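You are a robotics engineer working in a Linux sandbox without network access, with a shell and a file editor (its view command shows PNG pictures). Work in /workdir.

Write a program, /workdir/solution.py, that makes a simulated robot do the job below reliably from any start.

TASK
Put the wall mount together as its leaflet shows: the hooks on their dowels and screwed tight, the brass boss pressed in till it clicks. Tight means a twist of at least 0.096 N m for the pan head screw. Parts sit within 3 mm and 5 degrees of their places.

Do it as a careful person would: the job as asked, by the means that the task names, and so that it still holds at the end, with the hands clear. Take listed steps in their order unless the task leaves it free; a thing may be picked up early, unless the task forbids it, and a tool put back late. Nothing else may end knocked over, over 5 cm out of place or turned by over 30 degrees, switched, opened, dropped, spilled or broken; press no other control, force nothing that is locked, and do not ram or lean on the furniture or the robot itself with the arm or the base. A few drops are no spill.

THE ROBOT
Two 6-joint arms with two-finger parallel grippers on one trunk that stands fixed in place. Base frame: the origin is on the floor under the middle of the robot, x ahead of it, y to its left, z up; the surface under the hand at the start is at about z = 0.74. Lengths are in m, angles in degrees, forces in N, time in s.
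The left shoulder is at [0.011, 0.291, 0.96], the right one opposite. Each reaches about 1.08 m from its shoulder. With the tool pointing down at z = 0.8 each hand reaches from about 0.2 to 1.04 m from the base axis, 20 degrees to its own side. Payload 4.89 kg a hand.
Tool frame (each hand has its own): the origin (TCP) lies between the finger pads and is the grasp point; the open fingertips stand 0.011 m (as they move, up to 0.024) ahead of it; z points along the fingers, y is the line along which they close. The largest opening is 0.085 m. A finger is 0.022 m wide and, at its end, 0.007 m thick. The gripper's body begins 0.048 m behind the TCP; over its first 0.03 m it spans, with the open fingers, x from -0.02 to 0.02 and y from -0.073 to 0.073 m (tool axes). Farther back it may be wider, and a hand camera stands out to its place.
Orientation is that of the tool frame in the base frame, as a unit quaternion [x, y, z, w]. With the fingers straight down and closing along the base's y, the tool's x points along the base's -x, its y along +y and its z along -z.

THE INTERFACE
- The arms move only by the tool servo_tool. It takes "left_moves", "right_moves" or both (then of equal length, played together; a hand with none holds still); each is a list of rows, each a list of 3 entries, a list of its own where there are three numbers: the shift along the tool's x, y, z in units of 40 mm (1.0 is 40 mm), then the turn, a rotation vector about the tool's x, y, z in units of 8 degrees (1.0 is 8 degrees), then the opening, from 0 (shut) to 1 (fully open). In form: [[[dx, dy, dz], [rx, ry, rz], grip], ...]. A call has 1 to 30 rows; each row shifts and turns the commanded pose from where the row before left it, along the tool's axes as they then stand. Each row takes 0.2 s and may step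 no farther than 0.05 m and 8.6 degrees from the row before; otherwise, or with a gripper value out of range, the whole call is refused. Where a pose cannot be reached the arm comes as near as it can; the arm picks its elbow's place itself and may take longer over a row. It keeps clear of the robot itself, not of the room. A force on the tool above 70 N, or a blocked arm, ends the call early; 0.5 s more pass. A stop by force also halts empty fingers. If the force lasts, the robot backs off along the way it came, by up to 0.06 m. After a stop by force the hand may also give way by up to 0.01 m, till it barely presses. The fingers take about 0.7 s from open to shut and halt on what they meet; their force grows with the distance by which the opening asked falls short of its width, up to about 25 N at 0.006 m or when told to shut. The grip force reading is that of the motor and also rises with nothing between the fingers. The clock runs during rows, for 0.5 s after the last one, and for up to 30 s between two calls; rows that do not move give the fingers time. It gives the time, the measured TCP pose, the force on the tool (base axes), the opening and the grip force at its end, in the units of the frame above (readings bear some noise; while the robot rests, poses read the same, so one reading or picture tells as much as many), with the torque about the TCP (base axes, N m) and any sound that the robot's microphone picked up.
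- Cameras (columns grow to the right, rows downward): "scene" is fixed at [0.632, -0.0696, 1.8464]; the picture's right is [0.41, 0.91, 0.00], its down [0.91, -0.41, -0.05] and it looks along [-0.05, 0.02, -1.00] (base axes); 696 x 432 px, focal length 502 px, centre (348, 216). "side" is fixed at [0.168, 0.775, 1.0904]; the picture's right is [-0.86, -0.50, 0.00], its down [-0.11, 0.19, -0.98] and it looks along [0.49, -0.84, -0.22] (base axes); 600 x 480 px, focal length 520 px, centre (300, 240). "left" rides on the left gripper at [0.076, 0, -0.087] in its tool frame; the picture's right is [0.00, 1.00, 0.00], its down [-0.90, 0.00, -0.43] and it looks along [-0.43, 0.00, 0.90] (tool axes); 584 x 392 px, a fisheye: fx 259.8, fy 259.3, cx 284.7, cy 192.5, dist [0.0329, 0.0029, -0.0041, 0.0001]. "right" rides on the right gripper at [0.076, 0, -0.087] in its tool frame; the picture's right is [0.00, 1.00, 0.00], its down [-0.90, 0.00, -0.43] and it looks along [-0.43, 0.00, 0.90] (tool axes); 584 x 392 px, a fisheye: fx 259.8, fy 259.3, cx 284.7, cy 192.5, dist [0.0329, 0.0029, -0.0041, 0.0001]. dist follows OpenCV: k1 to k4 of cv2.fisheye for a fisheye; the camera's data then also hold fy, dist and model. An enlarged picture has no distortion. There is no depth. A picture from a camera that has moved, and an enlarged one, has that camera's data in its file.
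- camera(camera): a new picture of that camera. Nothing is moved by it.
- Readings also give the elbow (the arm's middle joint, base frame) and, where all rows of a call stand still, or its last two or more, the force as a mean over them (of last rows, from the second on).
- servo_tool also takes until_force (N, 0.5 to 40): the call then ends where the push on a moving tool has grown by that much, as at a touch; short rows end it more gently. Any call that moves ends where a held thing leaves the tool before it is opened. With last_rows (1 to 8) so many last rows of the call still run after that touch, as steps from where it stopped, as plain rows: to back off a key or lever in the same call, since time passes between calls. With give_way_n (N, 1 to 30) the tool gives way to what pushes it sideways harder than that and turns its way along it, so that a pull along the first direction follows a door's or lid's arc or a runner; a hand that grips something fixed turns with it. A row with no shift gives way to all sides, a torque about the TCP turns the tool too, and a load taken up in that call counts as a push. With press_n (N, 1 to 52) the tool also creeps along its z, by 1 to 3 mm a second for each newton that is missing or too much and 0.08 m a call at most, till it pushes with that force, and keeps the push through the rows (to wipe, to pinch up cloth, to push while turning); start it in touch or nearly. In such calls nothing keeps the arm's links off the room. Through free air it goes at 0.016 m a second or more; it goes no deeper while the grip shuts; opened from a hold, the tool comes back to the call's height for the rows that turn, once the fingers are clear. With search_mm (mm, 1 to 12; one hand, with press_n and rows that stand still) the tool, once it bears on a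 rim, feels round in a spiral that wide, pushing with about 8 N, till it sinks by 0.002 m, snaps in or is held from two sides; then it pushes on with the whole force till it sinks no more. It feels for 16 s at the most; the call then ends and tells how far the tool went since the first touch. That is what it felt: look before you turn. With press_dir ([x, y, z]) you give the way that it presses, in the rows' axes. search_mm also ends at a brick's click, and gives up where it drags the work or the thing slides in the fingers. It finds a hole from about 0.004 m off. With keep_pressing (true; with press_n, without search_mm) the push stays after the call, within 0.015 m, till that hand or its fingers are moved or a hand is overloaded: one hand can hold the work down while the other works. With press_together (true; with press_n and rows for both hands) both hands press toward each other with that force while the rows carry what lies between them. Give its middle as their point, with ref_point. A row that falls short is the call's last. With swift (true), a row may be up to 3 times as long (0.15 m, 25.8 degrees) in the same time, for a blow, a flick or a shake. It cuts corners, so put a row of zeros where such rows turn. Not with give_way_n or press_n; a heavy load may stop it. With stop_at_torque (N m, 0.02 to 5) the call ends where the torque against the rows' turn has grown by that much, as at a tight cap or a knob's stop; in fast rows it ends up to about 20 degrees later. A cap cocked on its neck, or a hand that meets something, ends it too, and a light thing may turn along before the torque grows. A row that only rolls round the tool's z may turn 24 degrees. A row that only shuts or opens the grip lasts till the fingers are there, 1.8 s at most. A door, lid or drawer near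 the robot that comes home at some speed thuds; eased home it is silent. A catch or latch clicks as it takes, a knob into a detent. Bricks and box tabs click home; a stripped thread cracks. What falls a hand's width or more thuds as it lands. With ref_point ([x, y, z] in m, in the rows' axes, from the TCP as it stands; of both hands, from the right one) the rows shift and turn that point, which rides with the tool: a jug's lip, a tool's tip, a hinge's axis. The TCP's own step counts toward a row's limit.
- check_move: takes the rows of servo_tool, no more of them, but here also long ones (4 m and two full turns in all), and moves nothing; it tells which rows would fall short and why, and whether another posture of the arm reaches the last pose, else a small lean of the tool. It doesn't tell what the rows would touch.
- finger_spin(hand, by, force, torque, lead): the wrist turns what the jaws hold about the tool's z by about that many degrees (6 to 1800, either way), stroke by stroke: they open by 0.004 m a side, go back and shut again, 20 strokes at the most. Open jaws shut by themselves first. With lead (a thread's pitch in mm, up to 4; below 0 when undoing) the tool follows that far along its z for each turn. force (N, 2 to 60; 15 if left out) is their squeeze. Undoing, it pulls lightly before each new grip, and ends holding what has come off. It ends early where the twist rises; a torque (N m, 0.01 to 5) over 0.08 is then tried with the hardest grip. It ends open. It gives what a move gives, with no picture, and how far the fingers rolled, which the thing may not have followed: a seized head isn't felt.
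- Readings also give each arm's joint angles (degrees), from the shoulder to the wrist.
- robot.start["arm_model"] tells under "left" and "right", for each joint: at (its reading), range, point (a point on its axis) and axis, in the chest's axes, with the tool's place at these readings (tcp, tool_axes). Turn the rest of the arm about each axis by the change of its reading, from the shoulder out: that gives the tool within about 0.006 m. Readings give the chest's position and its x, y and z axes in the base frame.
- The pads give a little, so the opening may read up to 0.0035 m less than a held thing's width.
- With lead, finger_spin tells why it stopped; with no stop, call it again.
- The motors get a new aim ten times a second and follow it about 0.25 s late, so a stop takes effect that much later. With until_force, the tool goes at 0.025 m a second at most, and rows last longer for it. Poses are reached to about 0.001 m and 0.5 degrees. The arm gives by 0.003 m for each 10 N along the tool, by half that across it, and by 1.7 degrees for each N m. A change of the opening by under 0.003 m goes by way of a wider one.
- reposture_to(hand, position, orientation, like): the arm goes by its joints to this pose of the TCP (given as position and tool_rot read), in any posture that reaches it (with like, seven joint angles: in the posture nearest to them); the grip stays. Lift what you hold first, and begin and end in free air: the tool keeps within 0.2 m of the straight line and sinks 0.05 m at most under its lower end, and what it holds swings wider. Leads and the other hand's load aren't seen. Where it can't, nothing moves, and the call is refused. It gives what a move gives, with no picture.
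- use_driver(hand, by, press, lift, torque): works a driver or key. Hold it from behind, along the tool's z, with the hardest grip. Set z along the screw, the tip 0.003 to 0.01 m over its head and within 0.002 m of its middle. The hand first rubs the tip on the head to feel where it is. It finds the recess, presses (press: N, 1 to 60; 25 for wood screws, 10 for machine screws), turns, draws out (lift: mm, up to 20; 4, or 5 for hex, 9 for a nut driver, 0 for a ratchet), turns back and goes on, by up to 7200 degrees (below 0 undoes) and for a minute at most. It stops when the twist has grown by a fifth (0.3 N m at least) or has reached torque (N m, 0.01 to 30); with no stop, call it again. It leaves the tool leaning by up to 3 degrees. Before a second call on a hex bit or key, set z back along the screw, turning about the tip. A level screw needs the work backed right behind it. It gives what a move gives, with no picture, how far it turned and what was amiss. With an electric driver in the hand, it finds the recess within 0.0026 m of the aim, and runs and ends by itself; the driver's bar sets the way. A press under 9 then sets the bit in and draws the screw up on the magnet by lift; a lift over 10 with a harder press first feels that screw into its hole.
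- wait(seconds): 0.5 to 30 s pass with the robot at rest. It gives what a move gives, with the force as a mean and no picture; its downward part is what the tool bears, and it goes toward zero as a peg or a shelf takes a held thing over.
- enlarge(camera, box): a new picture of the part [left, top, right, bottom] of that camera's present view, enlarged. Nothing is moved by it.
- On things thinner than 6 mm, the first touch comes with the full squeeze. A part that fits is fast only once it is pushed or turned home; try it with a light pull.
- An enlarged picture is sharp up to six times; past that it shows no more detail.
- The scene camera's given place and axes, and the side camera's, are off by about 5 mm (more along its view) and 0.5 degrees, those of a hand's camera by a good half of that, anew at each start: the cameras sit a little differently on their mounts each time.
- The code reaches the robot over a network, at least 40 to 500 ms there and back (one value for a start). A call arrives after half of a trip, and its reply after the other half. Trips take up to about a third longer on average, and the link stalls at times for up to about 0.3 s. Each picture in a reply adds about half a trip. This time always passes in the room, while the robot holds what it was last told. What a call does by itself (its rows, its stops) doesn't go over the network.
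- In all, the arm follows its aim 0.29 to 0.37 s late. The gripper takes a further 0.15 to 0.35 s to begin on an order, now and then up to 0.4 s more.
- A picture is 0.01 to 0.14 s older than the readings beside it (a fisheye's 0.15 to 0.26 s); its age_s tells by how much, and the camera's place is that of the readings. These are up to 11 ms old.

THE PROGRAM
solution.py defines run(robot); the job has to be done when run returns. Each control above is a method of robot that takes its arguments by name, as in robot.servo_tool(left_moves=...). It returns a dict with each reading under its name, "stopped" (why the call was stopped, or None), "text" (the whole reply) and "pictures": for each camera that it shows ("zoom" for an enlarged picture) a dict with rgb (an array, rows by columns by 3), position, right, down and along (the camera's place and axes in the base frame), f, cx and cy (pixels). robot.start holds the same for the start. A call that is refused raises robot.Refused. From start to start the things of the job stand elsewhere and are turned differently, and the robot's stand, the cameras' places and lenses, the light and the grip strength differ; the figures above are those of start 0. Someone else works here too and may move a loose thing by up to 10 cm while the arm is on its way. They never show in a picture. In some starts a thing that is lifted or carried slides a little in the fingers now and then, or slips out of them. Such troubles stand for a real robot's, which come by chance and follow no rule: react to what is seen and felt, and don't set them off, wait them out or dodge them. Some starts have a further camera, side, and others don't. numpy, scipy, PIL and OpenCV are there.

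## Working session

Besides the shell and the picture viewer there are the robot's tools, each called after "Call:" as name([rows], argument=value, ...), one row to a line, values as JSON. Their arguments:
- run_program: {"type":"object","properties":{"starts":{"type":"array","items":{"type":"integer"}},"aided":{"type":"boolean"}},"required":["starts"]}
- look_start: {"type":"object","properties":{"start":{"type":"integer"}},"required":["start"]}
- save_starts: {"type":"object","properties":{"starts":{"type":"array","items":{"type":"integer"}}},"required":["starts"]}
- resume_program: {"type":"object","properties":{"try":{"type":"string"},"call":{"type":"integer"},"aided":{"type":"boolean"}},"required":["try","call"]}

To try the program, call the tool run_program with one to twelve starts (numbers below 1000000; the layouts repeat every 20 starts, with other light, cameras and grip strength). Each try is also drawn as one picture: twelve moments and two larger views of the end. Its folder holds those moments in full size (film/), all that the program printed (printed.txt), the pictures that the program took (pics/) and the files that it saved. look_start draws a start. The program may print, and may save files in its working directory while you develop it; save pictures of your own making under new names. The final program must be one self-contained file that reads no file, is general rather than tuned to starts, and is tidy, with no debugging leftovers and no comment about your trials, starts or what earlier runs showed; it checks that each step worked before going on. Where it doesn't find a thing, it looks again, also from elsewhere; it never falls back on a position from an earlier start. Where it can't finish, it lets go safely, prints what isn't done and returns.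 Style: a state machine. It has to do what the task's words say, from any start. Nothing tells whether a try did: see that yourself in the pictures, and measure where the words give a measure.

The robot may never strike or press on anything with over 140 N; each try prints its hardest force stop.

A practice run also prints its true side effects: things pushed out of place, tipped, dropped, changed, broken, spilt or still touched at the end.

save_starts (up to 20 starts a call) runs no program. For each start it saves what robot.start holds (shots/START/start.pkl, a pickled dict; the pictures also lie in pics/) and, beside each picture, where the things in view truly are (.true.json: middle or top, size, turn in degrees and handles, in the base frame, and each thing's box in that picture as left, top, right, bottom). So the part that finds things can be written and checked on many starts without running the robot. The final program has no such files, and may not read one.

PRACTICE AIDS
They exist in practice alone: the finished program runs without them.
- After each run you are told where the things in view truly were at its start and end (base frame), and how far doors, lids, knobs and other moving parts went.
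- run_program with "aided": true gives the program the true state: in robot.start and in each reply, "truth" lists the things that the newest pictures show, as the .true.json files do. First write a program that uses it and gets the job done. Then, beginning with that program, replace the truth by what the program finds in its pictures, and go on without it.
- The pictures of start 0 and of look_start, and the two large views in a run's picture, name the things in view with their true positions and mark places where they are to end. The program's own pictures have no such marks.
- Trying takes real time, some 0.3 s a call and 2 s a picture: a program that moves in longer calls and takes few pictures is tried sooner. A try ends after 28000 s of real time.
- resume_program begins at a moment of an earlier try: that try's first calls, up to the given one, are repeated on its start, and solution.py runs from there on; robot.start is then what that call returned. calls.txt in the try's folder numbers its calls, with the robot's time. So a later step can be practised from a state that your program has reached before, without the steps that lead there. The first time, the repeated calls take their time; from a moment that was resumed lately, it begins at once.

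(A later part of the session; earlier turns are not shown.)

```bash
cd /workdir && cat src/p3.py
```

```text
# ---------------------------------------------------------------- the parts and the workplace

def resting(shape, pose):
    """The shape turned as in the pose, with its middle over the origin and its lowest point on the level z = 0."""
    x, y, _ = carry(pose, shape.middle)
    return shift(-x, -y, -carry(pose, shape.points)[:, 2].min()) @ pose


def all_round(poses, count):
    return [turn(Z, 360 * k / count) @ pose for pose in poses for k in range(count)]


@dataclass(frozen=True, eq=False)
class Kind:
    name: str
    shape: Shape
    count: int
    hold: np.ndarray    # the point between the pads
    width: float        # across the pads
    bite: float         # how far the fingertips reach past that point
    standing: list      # its poses on a level support
    fallen: list
    redness: tuple      # its colour against the board's
    grain: float        # the step of the search for it
    round: bool = True


DOWELS = Kind("dowel", DOWEL, 2, 26 * MM * Z, 8 * MM, 7.5 * MM, [np.eye(4)],
              all_round([resting(DOWEL, turn(Y, 90))], 24)[:12], (-0.25, 0.25), 2 * MM)
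HOOKS = Kind("hook", HOOK, 2, np.array([-2, 0, 59]) * MM, 19 * MM, 15 * MM, all_round([resting(HOOK, np.eye(4))], 36),
             all_round([resting(HOOK, turn(X, 90)), resting(HOOK, turn(X, -90))], 36), (-0.25, 0.3), 5 * MM, round=False)
SCREWS = Kind("screw", SCREW, 2, 25.5 * MM * Z, 8.9 * MM, 5 * MM, [np.eye(4)],
              all_round([resting(SCREW, turn(Y, 85.2))], 24), (-0.9, 0.05), 2 * MM)
BOSSES = Kind("boss", BOSS, 1, 13.5 * MM * Z, 36 * MM, 6.5 * MM, [np.eye(4)],
              all_round([resting(BOSS, turn(Y, 35))], 12) + [resting(BOSS, turn(Y, 180))], (0.2, 2.0), 3 * MM)
DRIVERS = Kind("screwdriver", DRIVER, 1, 136 * MM * Z, 27.6 * MM, 23 * MM, [np.eye(4)],
               all_round([resting(DRIVER, turn(Y, 90))], 48), (0.2, 2.5), 6 * MM)
KINDS = (DRIVERS, HOOKS, BOSSES, DOWELS, SCREWS)

# A hook on its side is taken across its waist.
HOOK_WAIST, WAIST_ACROSS, WAIST_WIDTH, WAIST_BITE = np.array([-3.7, 0, 42]) * MM, turn(Y, 4)[:3, 0], 24 * MM, 2.5 * MM


@dataclass(eq=False)
class Part:
    kind: Kind
    pose: np.ndarray
    loose: bool = True

    @property
    def middle(self):
        return carry(self.pose, self.kind.shape.middle)

    @property
    def upright(self):
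        return tilt_of(self.pose) < 12


class Workplace:
    """What is known to stand where. A part in a hand is not in it."""

    def __init__(self, plaque):
        self.board = self.plaque = plaque
        self.parts = []

    def things(self, but=None):
        return ([(PLAQUE, self.plaque)] + [(shape, self.board @ shift(spot)) for shape, spot in FIXTURES]
                + [(part.kind.shape, part.pose) for part in self.parts if part is not but])

    def cloud(self, but=None):
        return np.vstack([carry(self.board, LEAFLET)] + [carry(pose, shape.cloud) for shape, pose in self.things(but)])

    def floor(self, points):
        """The height of the table, the board or the plaque under each point."""
        local = carry(inverse(self.board), points)[..., :2]
        on_board = ((local > BOARD_SPAN[0]) & (local < BOARD_SPAN[1])).all(-1)
        on_plaque = PLAQUE.inside(carry(inverse(self.plaque), points) * [1, 1, 0] - 8 * MM * Z)
        return self.board[2, 3] + np.where(on_plaque, 0, np.where(on_board, BOARD, TABLE))

    def spots(self, centre, reach, step):
        """Places around the centre where a loose thing could rest."""
        spots = centre + lattice((-reach, -reach, 0), (reach, reach, 0), step)
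        spots[:, 2] = self.floor(spots)
        return spots

    def free_spots(self, part, near):
        """Places on the board with room to put the part down, the best first."""
        spots = carry(self.board, lattice((-0.14, -0.36, BOARD), (0.1, 0.36, BOARD), 0.04))
        room = np.linalg.norm(spots[:, None, :2] - self.cloud(but=part)[:, :2], axis=2).min(1)
        merit = np.minimum(room, part.kind.shape.radius + 0.035) - 0.05 * np.linalg.norm(spots - near, axis=1)
        return spots[np.argsort(-merit)[:4]]


# ---------------------------------------------------------------- the arms

UPPER_ARM, FOREARM, WRIST_SIDE, WRIST_LINK, WRIST_TO_TOOL = 0.425, 0.392, 0.134, 0.1, 0.242
LINK_RADIUS = 0.07
GIVE = 0.3 * MM     # along the tool, for each newton
CAMERA = shift(0.076, 0, -0.087) @ turn(Y, -25.45) @ turn(Z, 90)


def pointing(heading, lean=0):
    """The tool down, its camera looking along the heading, its fingers leaning that way."""
    return turn(Z, heading) @ turn(Y, -lean) @ DOWN


def viewpoint(point, heading, slope, distance):
    """The tool pose whose camera sees the point along the heading, slope degrees from straight down."""
    tool = pointing(heading, 0.55 * slope)
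    return placed(tool, point - distance * pointing(heading, slope)[:3, 2] - carry(tool, place_of(CAMERA)))


def raised(pose, height):
    return shift(height * Z) @ pose


def box_gaps(points, boxes):
    """The distance from the nearest point to each box."""
    outside = np.maximum(np.maximum(boxes[:, 0] - points[:, None], points[:, None] - boxes[:, 1]), 0)
    return np.sqrt((outside ** 2).sum(-1).min(0, initial=1.0))


def box_corners(boxes):
    return np.vstack([np.where(choice, boxes[:, 1], boxes[:, 0]) for choice in itertools.product((0, 1), repeat=3)])


class Arm:
    """One arm: its readings, the pose it was last sent to, what it holds, and what it can reach."""

    def __init__(self, name, start):
        self.name, self.side = name, 1 if name == "left" else -1
        self.base = np.add(start["chest position"], start["arm_model"][name]["point"][0])
        self.lens = start["pictures"][name]
        self.mount = np.eye(4)
        self.read(start)
        self.aim, self.opening = self.pose, FULL_OPENING
        self.grasp = None
        self.rest = placed(DOWN, self.base + (0.36, self.side * 0.06, 0.12))

    def read(self, reply):
        self.pose = shift(reply[self.name + "_position"])
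        self.pose[:3, :3] = Rotation.from_quat(reply[self.name + "_tool_rot"]).as_matrix()
        self.width, self.force, self.torque = (reply[f"{self.name}_{key}"] for key in ("grip_width", "wrist_force", "ft_torque"))

    def holds(self):
        return abs(self.width - self.grasp.width + MM) < 3.5 * MM

    def posture(self, tool):
        """Points along the links, the turn of the hand about the upright, and whether the arm gets there."""
        wrist = place_of(tool) - WRIST_TO_TOOL * tool[:3, 2]
        x, y, _ = wrist - self.base
        heading = math.atan2(y, x) + self.side * math.asin(WRIST_SIDE / max(math.hypot(x, y), WRIST_SIDE))
        left = np.array([-math.sin(heading), math.cos(heading), 0])
        link = unit(np.cross(tool[:3, 2], left))
        knee = wrist - WRIST_LINK * link + self.side * WRIST_SIDE * left
        span = np.linalg.norm(knee - self.base)
        out = (knee - self.base) / span
        along = min((span ** 2 + UPPER_ARM ** 2 - FOREARM ** 2) / (2 * span), UPPER_ARM)
        elbow = self.base + along * out + math.sqrt(UPPER_ARM ** 2 - along ** 2) * np.cross(out, left)
        roll = math.degrees(math.atan2(-link @ tool[:3, 1], -link @ tool[:3, 0]))
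        spin = heading_of(swing(tool[:3, 2], -Z) @ tool @ DOWN)
        spin += 360 * round((math.degrees(heading) + roll - spin) / 360)
        links = np.array([wrist, wrist - WRIST_LINK * link, *np.linspace(knee, elbow, 5)])
        reached = (0.2 < span < UPPER_ARM + FOREARM - 0.015 and out @ np.cross(left, Z) > 0.25
                   and abs(roll) < 168 and abs(tool[:3, 2] @ left) < 0.88)
        return links, spin, reached

    def reaches(self, tool):
        return self.posture(tool)[2]

    def body(self, tool):
        """The middles of balls that cover the hand and the links."""
        hand = carry(tool, [(0, 0, -0.035), (0, 0, -0.1), (0, 0, -0.17), (0.05, 0, -0.1)])
        return np.vstack([hand, self.posture(tool)[0]])

    def between(self, start, goal, step, twist):
        """Poses after start up to goal, in a straight line and turning the way that the wrist can."""
        a, b = (np.r_[place_of(pose), turn_vector(swing(-Z, pose[:3, 2]))[:2], self.posture(pose)[1]]
                for pose in (start, goal))
        count = math.ceil(max(np.linalg.norm((b - a)[:3]) / step, np.linalg.norm((b - a)[3:]) / twist, 1))
        return [shift(p[:3]) @ turn((p[3], p[4], 0), 1) @ turn(Z, p[5]) @ DOWN for p in np.linspace(a, b, count + 1)[1:]]


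class Room:
    """How much room a hand has among the things of the workplace."""

    def __init__(self, workplace, but=None):
        self.floor, self.cloud = workplace.floor, workplace.cloud(but)
        self.tall = self.cloud[self.cloud[:, 2] > workplace.board[2, 3] + 0.06]

    def gaps(self, arm, tool, opening, loaded=False):
        """The least distance to a thing, and the least height over the floor."""
        boxes = hand_boxes(opening)
        bodies = [(tool, boxes)]
        if loaded and arm.grasp:
            shape = arm.grasp.part.kind.shape
            bodies.append((tool @ arm.grasp.held, np.array([(shape.low, shape.high)])))
        gap = height = 0.03
        for pose, boxes in bodies:
            local = carry(inverse(pose), self.cloud)
            near = ((local > boxes[:, 0].min(0) - 0.03) & (local < boxes[:, 1].max(0) + 0.03)).all(1)
            corners = carry(pose, box_corners(boxes))
            gap = min(gap, box_gaps(local[near], boxes).min())
            height = min(height, (corners[:, 2] - self.floor(corners)).min())
        links = arm.posture(tool)[0][:4]
        return min(gap, np.linalg.norm(self.tall[:, None] - links, axis=2).min() - LINK_RADIUS), height

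    def leeway(self, arm, tool, opening, rise):
        """The least distance to a thing for a hand that goes straight up from this pose; below 0 if it can't."""
        poses = [raised(tool, height) for height in np.arange(0, rise + 0.02, 0.02).clip(max=rise)]
        if not (arm.reaches(poses[0]) and arm.reaches(poses[-1])):
            return -1.0
        least = 1.0
        for pose in poses:
            gap, height = self.gaps(arm, pose, opening)
            if height < 0.4 * MM or gap <= 0:
                return -1.0
            least = min(least, gap)
        return least

    def route(self, arm, goal, clearance=0.015):
        """Stretches of a way to the goal that keeps as low as the things allow; None if there is none."""
        line = [arm.aim] + arm.between(arm.aim, goal, 0.016, 4.0)
        opening = max(arm.width, arm.opening)
        lifts = np.zeros(len(line))
        for k, pose in enumerate(line):
            while min(self.gaps(arm, raised(pose, lifts[k]), opening, loaded=True)) < clearance:
                lifts[k] += 0.008
                if lifts[k] > 0.4:
                    return None
        lifts = maximum_filter1d(lifts, 3)
        for first, last in itertools.combinations(range(len(line)), 2):
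            chord = np.linspace(lifts[first], lifts[last], last - first + 1)
            lifts[first:last + 1] = np.maximum(lifts[first:last + 1], chord)
        across = [raised(pose, lift) for pose, lift in zip(line, lifts)]
        if not all(arm.reaches(pose) for pose in across[3:]):
            return None
        rows = [across[0]]
        for before, pose in zip(across, across[1:]):
            step = inverse(rows[-1]) @ pose
            if np.linalg.norm(place_of(step)) > 0.0495 or np.linalg.norm(turn_vector(step)) > 8.4:
                rows += arm.between(rows[-1], before, 0.0499, 8.5)
        rows += arm.between(rows[-1], across[-1], 0.0499, 8.5)
        up = arm.between(arm.aim, across[0], 0.025, 8) if lifts[0] else []
        down = [across[-1]] + arm.between(across[-1], goal, 0.02, 8) if lifts[-1] else []
        return up + rows[not up:] + down


def too_close(arm, poses, other, other_pose):
    """Whether one arm, going through these poses, would crowd the other."""
    balls = np.vstack([arm.body(pose) for pose in poses])
    return np.linalg.norm(balls[:, None] - other.body(other_pose), axis=2).min() < 2 * LINK_RADIUS + 0.04


# ---------------------------------------------------------------- grasps

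FINGER_PLAY = 11 * MM


@dataclass
class Seat:
    """Where a part goes: its pose at home, and how far it slides down to get there."""
    pose: np.ndarray
    depth: float
    least: float        # it may be let go once it is in this far
    lean: float = 62    # the most that the hand may lean there
    spins: list = range(0, 360, 15)


@dataclass
class Grasp:
    arm: Arm
    part: Part
    held: np.ndarray    # the part's pose in the tool frame
    point: np.ndarray   # the point of the part between the pads
    width: float
    overlap: float      # how far the hand must rise for the fingertips to clear the part
    cost: float
    spin: float = 0.0   # how the part is turned about its axis at the seat
    short: float = 0.0  # how far above home the fingers must let go

    @property
    def hover(self):
        return max(self.overlap + 0.02, 0.045)


def holds(part, floor):
    """Tool poses that have the part between the pads, with the point held, the width across it and their lean."""
    kind, axes = part.kind, part.pose[:3, :3].T
    hold, width, bite = kind.hold, kind.width, kind.bite
    if kind.round:
        closings = ring_of(24) @ axes if part.upright else np.outer((1, -1), unit(np.cross(Z, axes[2])))
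    elif part.upright:
        closings = np.outer((1, -1), axes[1])
    else:
        closings = np.outer((1, -1), WAIST_ACROSS @ axes)
        hold, width, bite = HOOK_WAIST, WAIST_WIDTH, WAIST_BITE
    point = carry(part.pose, hold)
    bite = min(bite, point[2] - floor - 0.8 * MM)
    leans = range(-45, 46, 15) if part.upright else np.arange(-60, 61, 7.5)
    for closing, lean in itertools.product(closings, leans):
        ahead = -axes[2] if part.upright else unit(closing[2] * closing - Z)
        tool = np.eye(4)
        tool[:3, :3] = np.stack([np.cross(closing, ahead), closing, ahead], 1)
        tool = tool @ turn(Y, lean)
        sine, cosine = math.sin(math.radians(lean)), math.cos(math.radians(lean))
        side = -np.sign(lean) * max(min(11 * MM - 0.5 * bite / max(abs(sine), 1e-6), 8 * MM), 0)
        within = (bite - (11 * MM - abs(side)) * abs(sine)) / cosine
        yield placed(tool, point - carry(tool, (side, 0, fingertip(width) - within))), hold, width, abs(lean)


def seat_tool(seat, grasp, above=0.0):
    return raised(seat.pose, above) @ turn(Z, grasp.spin) @ inverse(grasp.held)


def awkwardness(arm, tool):
    """Grows as the hand turns from straight ahead and the arm stretches."""
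    links, spin, _ = arm.posture(tool)
    return 0.04 * abs(spin) + 12 * apart(links[0], arm.base)


def complete(grasp, seat, room):
    """Settle how the grasp meets the seat; False if it can't."""
    arm, lean = grasp.arm, tilt_of(seat_tool(seat, grasp) @ DOWN)
    if lean > seat.lean:
        return False
    options = []
    for grasp.spin in seat.spins:
        if arm.reaches(seat_tool(seat, grasp, seat.depth + 0.03)):
            options.append((awkwardness(arm, seat_tool(seat, grasp)), grasp.spin))
    for wanted in (3 * MM, 1 * MM):
        for grasp.short in np.arange(0, seat.depth - seat.least + 1e-6, 2 * MM):
            for cost, grasp.spin in sorted(options):
                tool = seat_tool(seat, grasp, grasp.short)
                if room.leeway(arm, tool, grasp.width + FINGER_PLAY, seat.depth - grasp.short + 0.03) >= 0 \
                        and room.gaps(arm, raised(tool, 2 * MM), grasp.width + FINGER_PLAY)[0] > wanted:
                    grasp.cost += cost + lean + 2 * grasp.short / MM
                    return True
    return False


def plan_grasp(workplace, arms, parts, seat):
    """The best way to take one of the parts to the seat in one grasp; None if there is none."""
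    options = []
    for part in parts:
        top = carry(part.pose, part.kind.shape.cloud)[:, 2].max()
        for tool, point, width, lean in holds(part, workplace.floor(part.middle)):
            overlap = top - carry(tool, box_corners(hand_boxes(width)[:2]))[:, 2].min()
            options += [Grasp(arm, part, inverse(tool) @ part.pose, point, width, overlap, awkwardness(arm, tool) + 2 * lean)
                        for arm in arms if arm.reaches(tool)]
    room, best = Room(workplace), None
    rooms = {part: Room(workplace, but=part) for part in parts}
    for grasp in sorted(options, key=lambda grasp: grasp.cost):
        if best and grasp.cost + 9 > best.cost:
            break
        part, tool = grasp.part, grasp.part.pose @ inverse(grasp.held)
        leeway = room.leeway(grasp.arm, tool, grasp.width + FINGER_PLAY, grasp.hover)
        if leeway < 1.5 * MM:
            continue
        eye = place_of(raised(tool, grasp.hover) @ CAMERA)
        unseen = hidden(carry(part.pose, part.kind.shape.cloud[::5]), eye, workplace.things(but=part)).mean()
        grasp.cost += 30 * unseen + 8 * max(4.5 - leeway / MM, 0)
        if complete(grasp, seat, rooms[part]) and (not best or grasp.cost < best.cost):
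            best = grasp
    return best


def rest_at(spot, part, pose):
    """The seat on a free spot for a part that is turned as in this pose."""
    return Seat(shift(spot) @ resting(part.kind.shape, pose), 0, 0, spins=[0])


def plan_relay(workplace, arms, parts, seat):
    """A grasp, and a place to put its part down turned so that a second grasp gets it to the seat."""
    for part in parts:
        for spot, heading in itertools.product(workplace.free_spots(part, part.middle), range(0, 360, 45)):
            rest = rest_at(spot, part, turn(Z, heading) @ part.pose)
            grasp = plan_grasp(workplace, arms, [Part(part.kind, rest.pose)], seat) and plan_grasp(workplace, arms, [part], rest)
            if grasp:
                return grasp, rest
    raise Mishap(f"no grasp takes the {parts[0].kind.name} to its place")
```

```bash
cd /workdir && cat src/p4.py
```

```text
# ---------------------------------------------------------------- moving and looking

class Hands:
    """Moves the arms and takes their pictures."""

    def __init__(self, robot):
        self.robot = robot
        self.arms = [Arm(name, robot.start) for name in ("left", "right")]
        self.workplace = None
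        self.heard = ""
        self.observer_shift = np.zeros(3)

    def other(self, arm):
        return self.arms[arm is self.arms[0]]

    def missing(self):
        """The kinds of part of which one is neither in a hand nor at a known place."""
        known = self.workplace.parts + [arm.grasp.part for arm in self.arms if arm.grasp]
        return [kind for kind in KINDS if sum(part.kind is kind for part in known) < kind.count]

    def call(self, control, **arguments):
        reply = getattr(self.robot, control)(**arguments)
        for arm in self.arms:
            arm.read(reply)
        self.heard += reply.get("heard") or ""
        return reply

    def follow(self, arm, poses, **options):
        """Send the hand through the poses and let it come to rest; tells why it stopped short, if it did."""
        steps = [inverse(before) @ pose for before, pose in zip([arm.aim, *poses], poses)] + [np.eye(4)]
        rows = [[(place_of(step) / 0.04).tolist(), (turn_vector(step) / 8).tolist(), arm.opening / FULL_OPENING]
                for step in steps]
        for first in range(0, len(rows), 30):
            stopped = self.call("servo_tool", **{arm.name + "_moves": rows[first:first + 30]}, **options)["stopped"]
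            if stopped:
                return stopped
        arm.aim = [arm.aim, *poses][-1]
        return None

    def move(self, arm, poses):
        stopped = self.follow(arm, poses)
        if stopped or np.linalg.norm(place_of(arm.pose) - place_of(arm.aim)) > 0.015:
            arm.aim = arm.pose
            raise Mishap(f"the {arm.name} hand did not get through: {stopped}")
        self.check_hold(arm)

    def check_hold(self, arm):
        if arm.grasp and not arm.opening and not arm.holds():
            raise Mishap(f"the {arm.grasp.part.kind.name} has left the fingers")

    def go(self, arm, goal, step=0.02):
        """Move in a straight line."""
        self.move(arm, arm.between(arm.aim, goal, step, 8))

    def travel(self, arm, goal):
        """Move over whatever is in the way, with the other arm out of it."""
        other = self.other(arm)
        route = Room(self.workplace).route(arm, goal)
        if route is None:
            raise Mishap(f"the {arm.name} hand finds no way")
        if goal is not arm.rest and too_close(arm, route, other, other.aim):
            self.travel(other, other.rest)
        self.move(arm, route)

    def settle(self, arm, goal, tolerance):
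        """Go to the pose and take out what the readings show to be left over."""
        self.go(arm, goal)
        for _ in range(4):
            error = goal @ inverse(arm.pose)
            miss = place_of(goal) - place_of(arm.pose)
            if np.linalg.norm(miss * (1, 1, 0.5)) < tolerance and np.linalg.norm(turn_vector(error)) < 0.35:
                break
            arm.aim = placed(turn(turn_vector(error), -0.7) @ goal, place_of(goal) - 0.7 * miss)
            self.go(arm, goal)

    def lower(self, arm, level, force, step):
        """Go straight down to this height of the tool; tells whether something stopped the hand before."""
        goal = raised(arm.aim, level - arm.aim[2, 3])
        before = arm.force[2]
        stopped = self.follow(arm, arm.between(arm.aim, goal, step, 8), until_force=force)
        if stopped:
            arm.aim = raised(goal, arm.pose[2, 3] - level - max(arm.force[2] - before, 0) * GIVE)
        self.check_hold(arm)
        return bool(stopped)

    def grip(self, arm, opening):
        arm.opening = opening
        self.follow(arm, [])

    def weigh(self, arm):
        """What the resting hand bears."""
        return -np.mean([self.call("wait", seconds=0.5)[arm.name + "_wrist_force"][2] for _ in range(3)])

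    def look(self, arm, point, span):
        """An enlarged view, about span wide at the point, from this arm's camera."""
        lens, local = arm.lens, carry(inverse(arm.pose @ CAMERA), point)
        size = np.array(lens["rgb"].shape[1::-1])
        angle = math.atan2(math.hypot(*local[:2]), local[2])
        centre = (lens["cx"], lens["cy"]) + lens["f"] * angle * (1 + lens["dist"][0] * angle ** 2) * unit(local[:2])
        half = np.clip(lens["f"] * math.atan(span / 2 / np.linalg.norm(local)), size[0] / 12, 160)
        centre = np.clip(centre, half + 1, size - half - 1)
        reply = self.robot.enlarge(camera=arm.name, box=np.r_[centre - half, centre + half].tolist())
        self.heard += reply.get("heard") or ""
        return View(reply["pictures"]["zoom"], arm.mount, [(each.pose, hand_boxes(each.width)) for each in self.arms])

    def look_twice(self, arm, point, span):
        """Views from this hand and from the other one, whose place is put right by what was last found of it."""
        views = [self.look(each, point, span) for each in (arm, self.other(arm))]
        views[1].displace(self.observer_shift)
        return views

    def look_from(self, point, heading, slope, distance, span):
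        """A view of the point from whichever empty hand gets to that viewpoint more easily; None if neither does."""
        goal, room = viewpoint(point, heading, slope, distance), Room(self.workplace)
        arms = [arm for arm in self.arms if not arm.grasp and arm.reaches(goal)
                and min(room.gaps(arm, goal, FULL_OPENING)) > 0.015 and room.route(arm, goal)]
        if not arms:
            return None, None
        arm = min(arms, key=lambda arm: awkwardness(arm, goal))
        arm.opening = FULL_OPENING
        self.travel(arm, goal)
        return arm, self.look(arm, point, span)

    def watch(self, arm, tool, points):
        """Bring the other hand to where it sees the points from the side while this hand is at that pose."""
        other, centre, room = self.other(arm), points.mean(0), Room(self.workplace)
        own_sight = unit(centre - place_of(tool @ CAMERA))
        things = self.workplace.things() + ([(arm.grasp.part.kind.shape, tool @ arm.grasp.held)] if arm.grasp else [])

        def merit(post):
            camera = post @ CAMERA
            eye, sight = place_of(camera), unit(centre - place_of(camera))
            if (sight @ camera[:3, 2] < 0.88 or not other.reaches(post) or too_close(arm, [tool], other, post)
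                    or min(room.gaps(other, post, FULL_OPENING)) < 0.015):
                return -1.0
            hands = [(tool, hand_boxes(arm.width)), (post, hand_boxes(FULL_OPENING))]
            seen = 1 - (hidden(points, eye, things) | behind_hands(points, eye, hands)).mean()
            return seen ** 2 * np.linalg.norm(np.cross(sight, own_sight)) * min(0.36 / np.linalg.norm(centre - eye), 1)

        posts = [viewpoint(centre, -other.side * heading, slope, distance)
                 for heading in (75, 90, 60, 105, 45, 120, 30) for slope in (55, 45) for distance in (0.34, 0.39)]
        best = max(posts, key=merit)
        if merit(best) > max(1.25 * merit(other.aim), 0):
            other.opening = FULL_OPENING
            self.travel(other, best)


def sight_plaque(view, plaque, others=()):
    """Fit the plaque in a close view, up to 3 cm from where it is thought to be."""
    spots = place_of(plaque) + lattice((-0.03, -0.03, 0), (0.03, 0.03, 0), 2.5 * MM)
    rests = [turn(Z, heading) @ placed(plaque, (0, 0, 0)) for heading in (-1.5, 0, 1.5)]
    fits = [fit([view], PLAQUE, guess, [5, 5, 5, 0.3, 0.3, 2], 6 * MM, others=others)
            for guess in [plaque] + scan(view, PLAQUE, rests, spots, 2.5 * MM, 3)]
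    return max(fits, key=lambda found: found.score)


def levelled(pose, height):
    return shift(*pose[:2, 3], height) @ turn(Z, heading_of(pose))


def calibrate(hands, arm, veer):
    """Find how this arm's camera sits on its hand, from views of the plaque's holes; gives the plaque's pose."""
    plaque, sightings = hands.workplace.plaque, []
    for heading, slope, distance in ((-70, 45, 0.26), (0, 15, 0.22), (55, 35, 0.23), (0, 48, 0.25),
                                     (-35, 25, 0.27), (-100, 30, 0.24)):
        centre = carry(plaque, BOSS_HOLE)
        goal = viewpoint(centre, arm.side * heading + veer, slope, distance)
        if len({view for view, _, _ in sightings}) == 4 or not arm.reaches(goal):
            continue
        hands.travel(arm, goal)
        view = hands.look(arm, centre, 0.2)
        found = sight_plaque(view, plaque)
        if found.score < 0.25:
            continue
        plaque = levelled(found.pose, plaque[2, 3])
        for hole, radius in PLAQUE_HOLES:
            seen = find_hole(view, carry(found.pose, hole), radius, 2.5 * MM)
            if seen is not None:
                sightings.append((view, hole, view.project(seen)))
    if len(sightings) < 11:
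        raise Mishap(f"the {arm.name} camera shows too few of the plaque's holes")

    def mount_and_plaque(x):
        return shift(x[:3] * MM) @ turn(x[3:6], 1), shift(x[6:9] * MM) @ plaque @ turn(Z, x[9])

    def misfit(x):
        mount, pose = mount_and_plaque(x)
        errors = [x[:6] / (3, 3, 5, 0.3, 0.3, 0.3), x[8:9] / 1.0]
        for view, hole, uv in sightings:
            view.remount(mount)
            errors.append((view.project(carry(pose, hole)) - uv) * view.pixel(carry(pose, hole)) / (0.2 * MM))
        return np.concatenate(errors)

    arm.mount, plaque = mount_and_plaque(least_squares(misfit, np.zeros(10), loss="soft_l1").x)
    return plaque


# ---------------------------------------------------------------- finding the parts

SURE = 0.4


def refit(view, workplace, part, reach):
    """Fit a resting part again near where it was."""
    shape, others = part.kind.shape, workplace.things(but=part)
    if part.kind is DRIVERS and part.upright:
        bore = carry(workplace.board, STAND_SPOT) + STAND.high[2] * Z
        return fit([view], shape, part.pose, [1, 1, 0, 1, 1, 0], reach, frame=shift(bore), others=others)
    freedom = [reach / MM, reach / MM, 0, 0, 0, 0 if part.kind.round and part.upright else 6]
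    return fit([view], shape, part.pose, freedom, reach, shift(part.middle), others=others)


def plausible(view, workplace, kind, pose):
    """Whether a part could be there: it has the right colour and is not inside something else."""
    body = carry(pose, 0.7 * kind.shape.cloud + 0.3 * kind.shape.middle)
    board = carry(workplace.board, lattice((-0.18, -0.42, BOARD), (0.13, 0.42, BOARD), 0.01))
    board = board[view.shows(board) & (workplace.floor(board) < workplace.board[2, 3] - 0.01)]
    if len(board) > 30 and not kind.redness[0] < view.redness(body) - view.redness(board) < kind.redness[1]:
        return False
    x, y, z = carry(inverse(workplace.board), body).T
    if ((x > 0.15) & (np.abs(y) < 0.2)).mean() > 0.5:
        return False
    return not any(shape.inside(carry(inverse(other), body)).mean() > 0.15 for shape, other in workplace.things())


def look_over(hands, arm, view, centre, reach, fallen=False):
    """Bring the list of parts up to date: drop what has gone from this view, and search it for what is missing."""
    workplace = hands.workplace
    for part in [part for part in workplace.parts if part.loose]:
        found = refit(view, workplace, part, 3 * MM)
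        if found.seen > 0.75 and found.score < 0.2:
            found = refit(hands.look(arm, part.middle, 3 * part.kind.shape.radius), workplace, part, 3 * MM)
            if found.score < 0.2:
                workplace.parts.remove(part)
    if not hands.missing():
        return
    for shape, pose in workplace.things():
        found = fit([view], shape, pose, [1.5, 1.5, 0, 0, 0, 0], 2 * MM)
        view.discount(visible_edges(view, shape, found.pose)[0], MM)
    for kind in hands.missing():
        rests = kind.standing + kind.fallen * fallen
        guesses = scan(view, kind.shape, rests, workplace.spots(centre, reach, kind.grain), kind.grain, 8)
        fits = [refit(view, workplace, Part(kind, pose), kind.grain) for pose in guesses]
        fits = sorted((found for found in fits if found.seen > 0.45 and found.score > 0.22), key=lambda found: -found.score)
        for found in fits[:4]:
            if kind in hands.missing() and plausible(view, workplace, kind, found.pose):
                part = Part(kind, found.pose)
                found = refit(hands.look(arm, part.middle, 3 * kind.shape.radius), workplace, part, 2 * MM)
                if found.score > SURE and found.seen > 0.45:
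                    workplace.parts.append(Part(kind, found.pose))
                    view.discount(visible_edges(view, kind.shape, found.pose)[0], MM)


@dataclass
class Mark:
    """What a part is aimed at: a hole's mouth, or the top of a part that stands in a hole."""
    centre: np.ndarray
    radius: float
    part: Part = None

    @property
    def outline(self):
        return self.centre + (self.radius + MM) * ring_of(12) + MM * Z

    def find(self, view, others):
        if not self.part:
            return find_hole(view, self.centre, self.radius, 5 * MM)
        shape, slides = self.part.kind.shape, lattice((-3, -3, 0), (3, 3, 0), 1) * SLIDE_STEP
        found = pin_down([view], shape, [self.part.pose], slides, [2, 2, 0, 0, 0, 0],
                         floor=self.centre[2] - 8 * MM, others=others)
        return carry(found.pose, shape.high[2] * Z) if found.score > 0.25 and found.seen > 0.4 else None


def fit_held(views, arm, others):
    """Find the part between the fingers, where it may have slid or swung."""
    grasp = arm.grasp
    pose = arm.pose @ grasp.held
    frame = placed(arm.pose, carry(pose, grasp.point))
    step = min(math.degrees(SLIDE_STEP / np.linalg.norm(grasp.point)), 4)
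    swings = sorted(step * np.arange(-12, 13), key=abs)
    poses = [frame @ turn(Y, angle) @ inverse(frame) @ pose for angle in swings]
    slides = lattice((-8, 0, -5), (8, 0, 13), 1) * SLIDE_STEP @ arm.pose[:3, :3].T
    rock = 3 if grasp.point is HOOK_WAIST else 1
    return pin_down(views, grasp.part.kind.shape, poses, slides, [2, 1, 2, rock, step, rock], grasp.point, arm.pose, others=others)


def fit_seated(views, part, home, depth, **cover):
    """Find a part that is at home or stands up to depth above it."""
    slides = lattice((-3, -3, -1), (3, 3, depth / SLIDE_STEP + 1), 1) * SLIDE_STEP
    freedom = [1.5, 1.5, 2, 1.5, 1.5, 0 if part.kind.round else 2]
    return pin_down(views, part.kind.shape, [home], slides, freedom, **cover)
```

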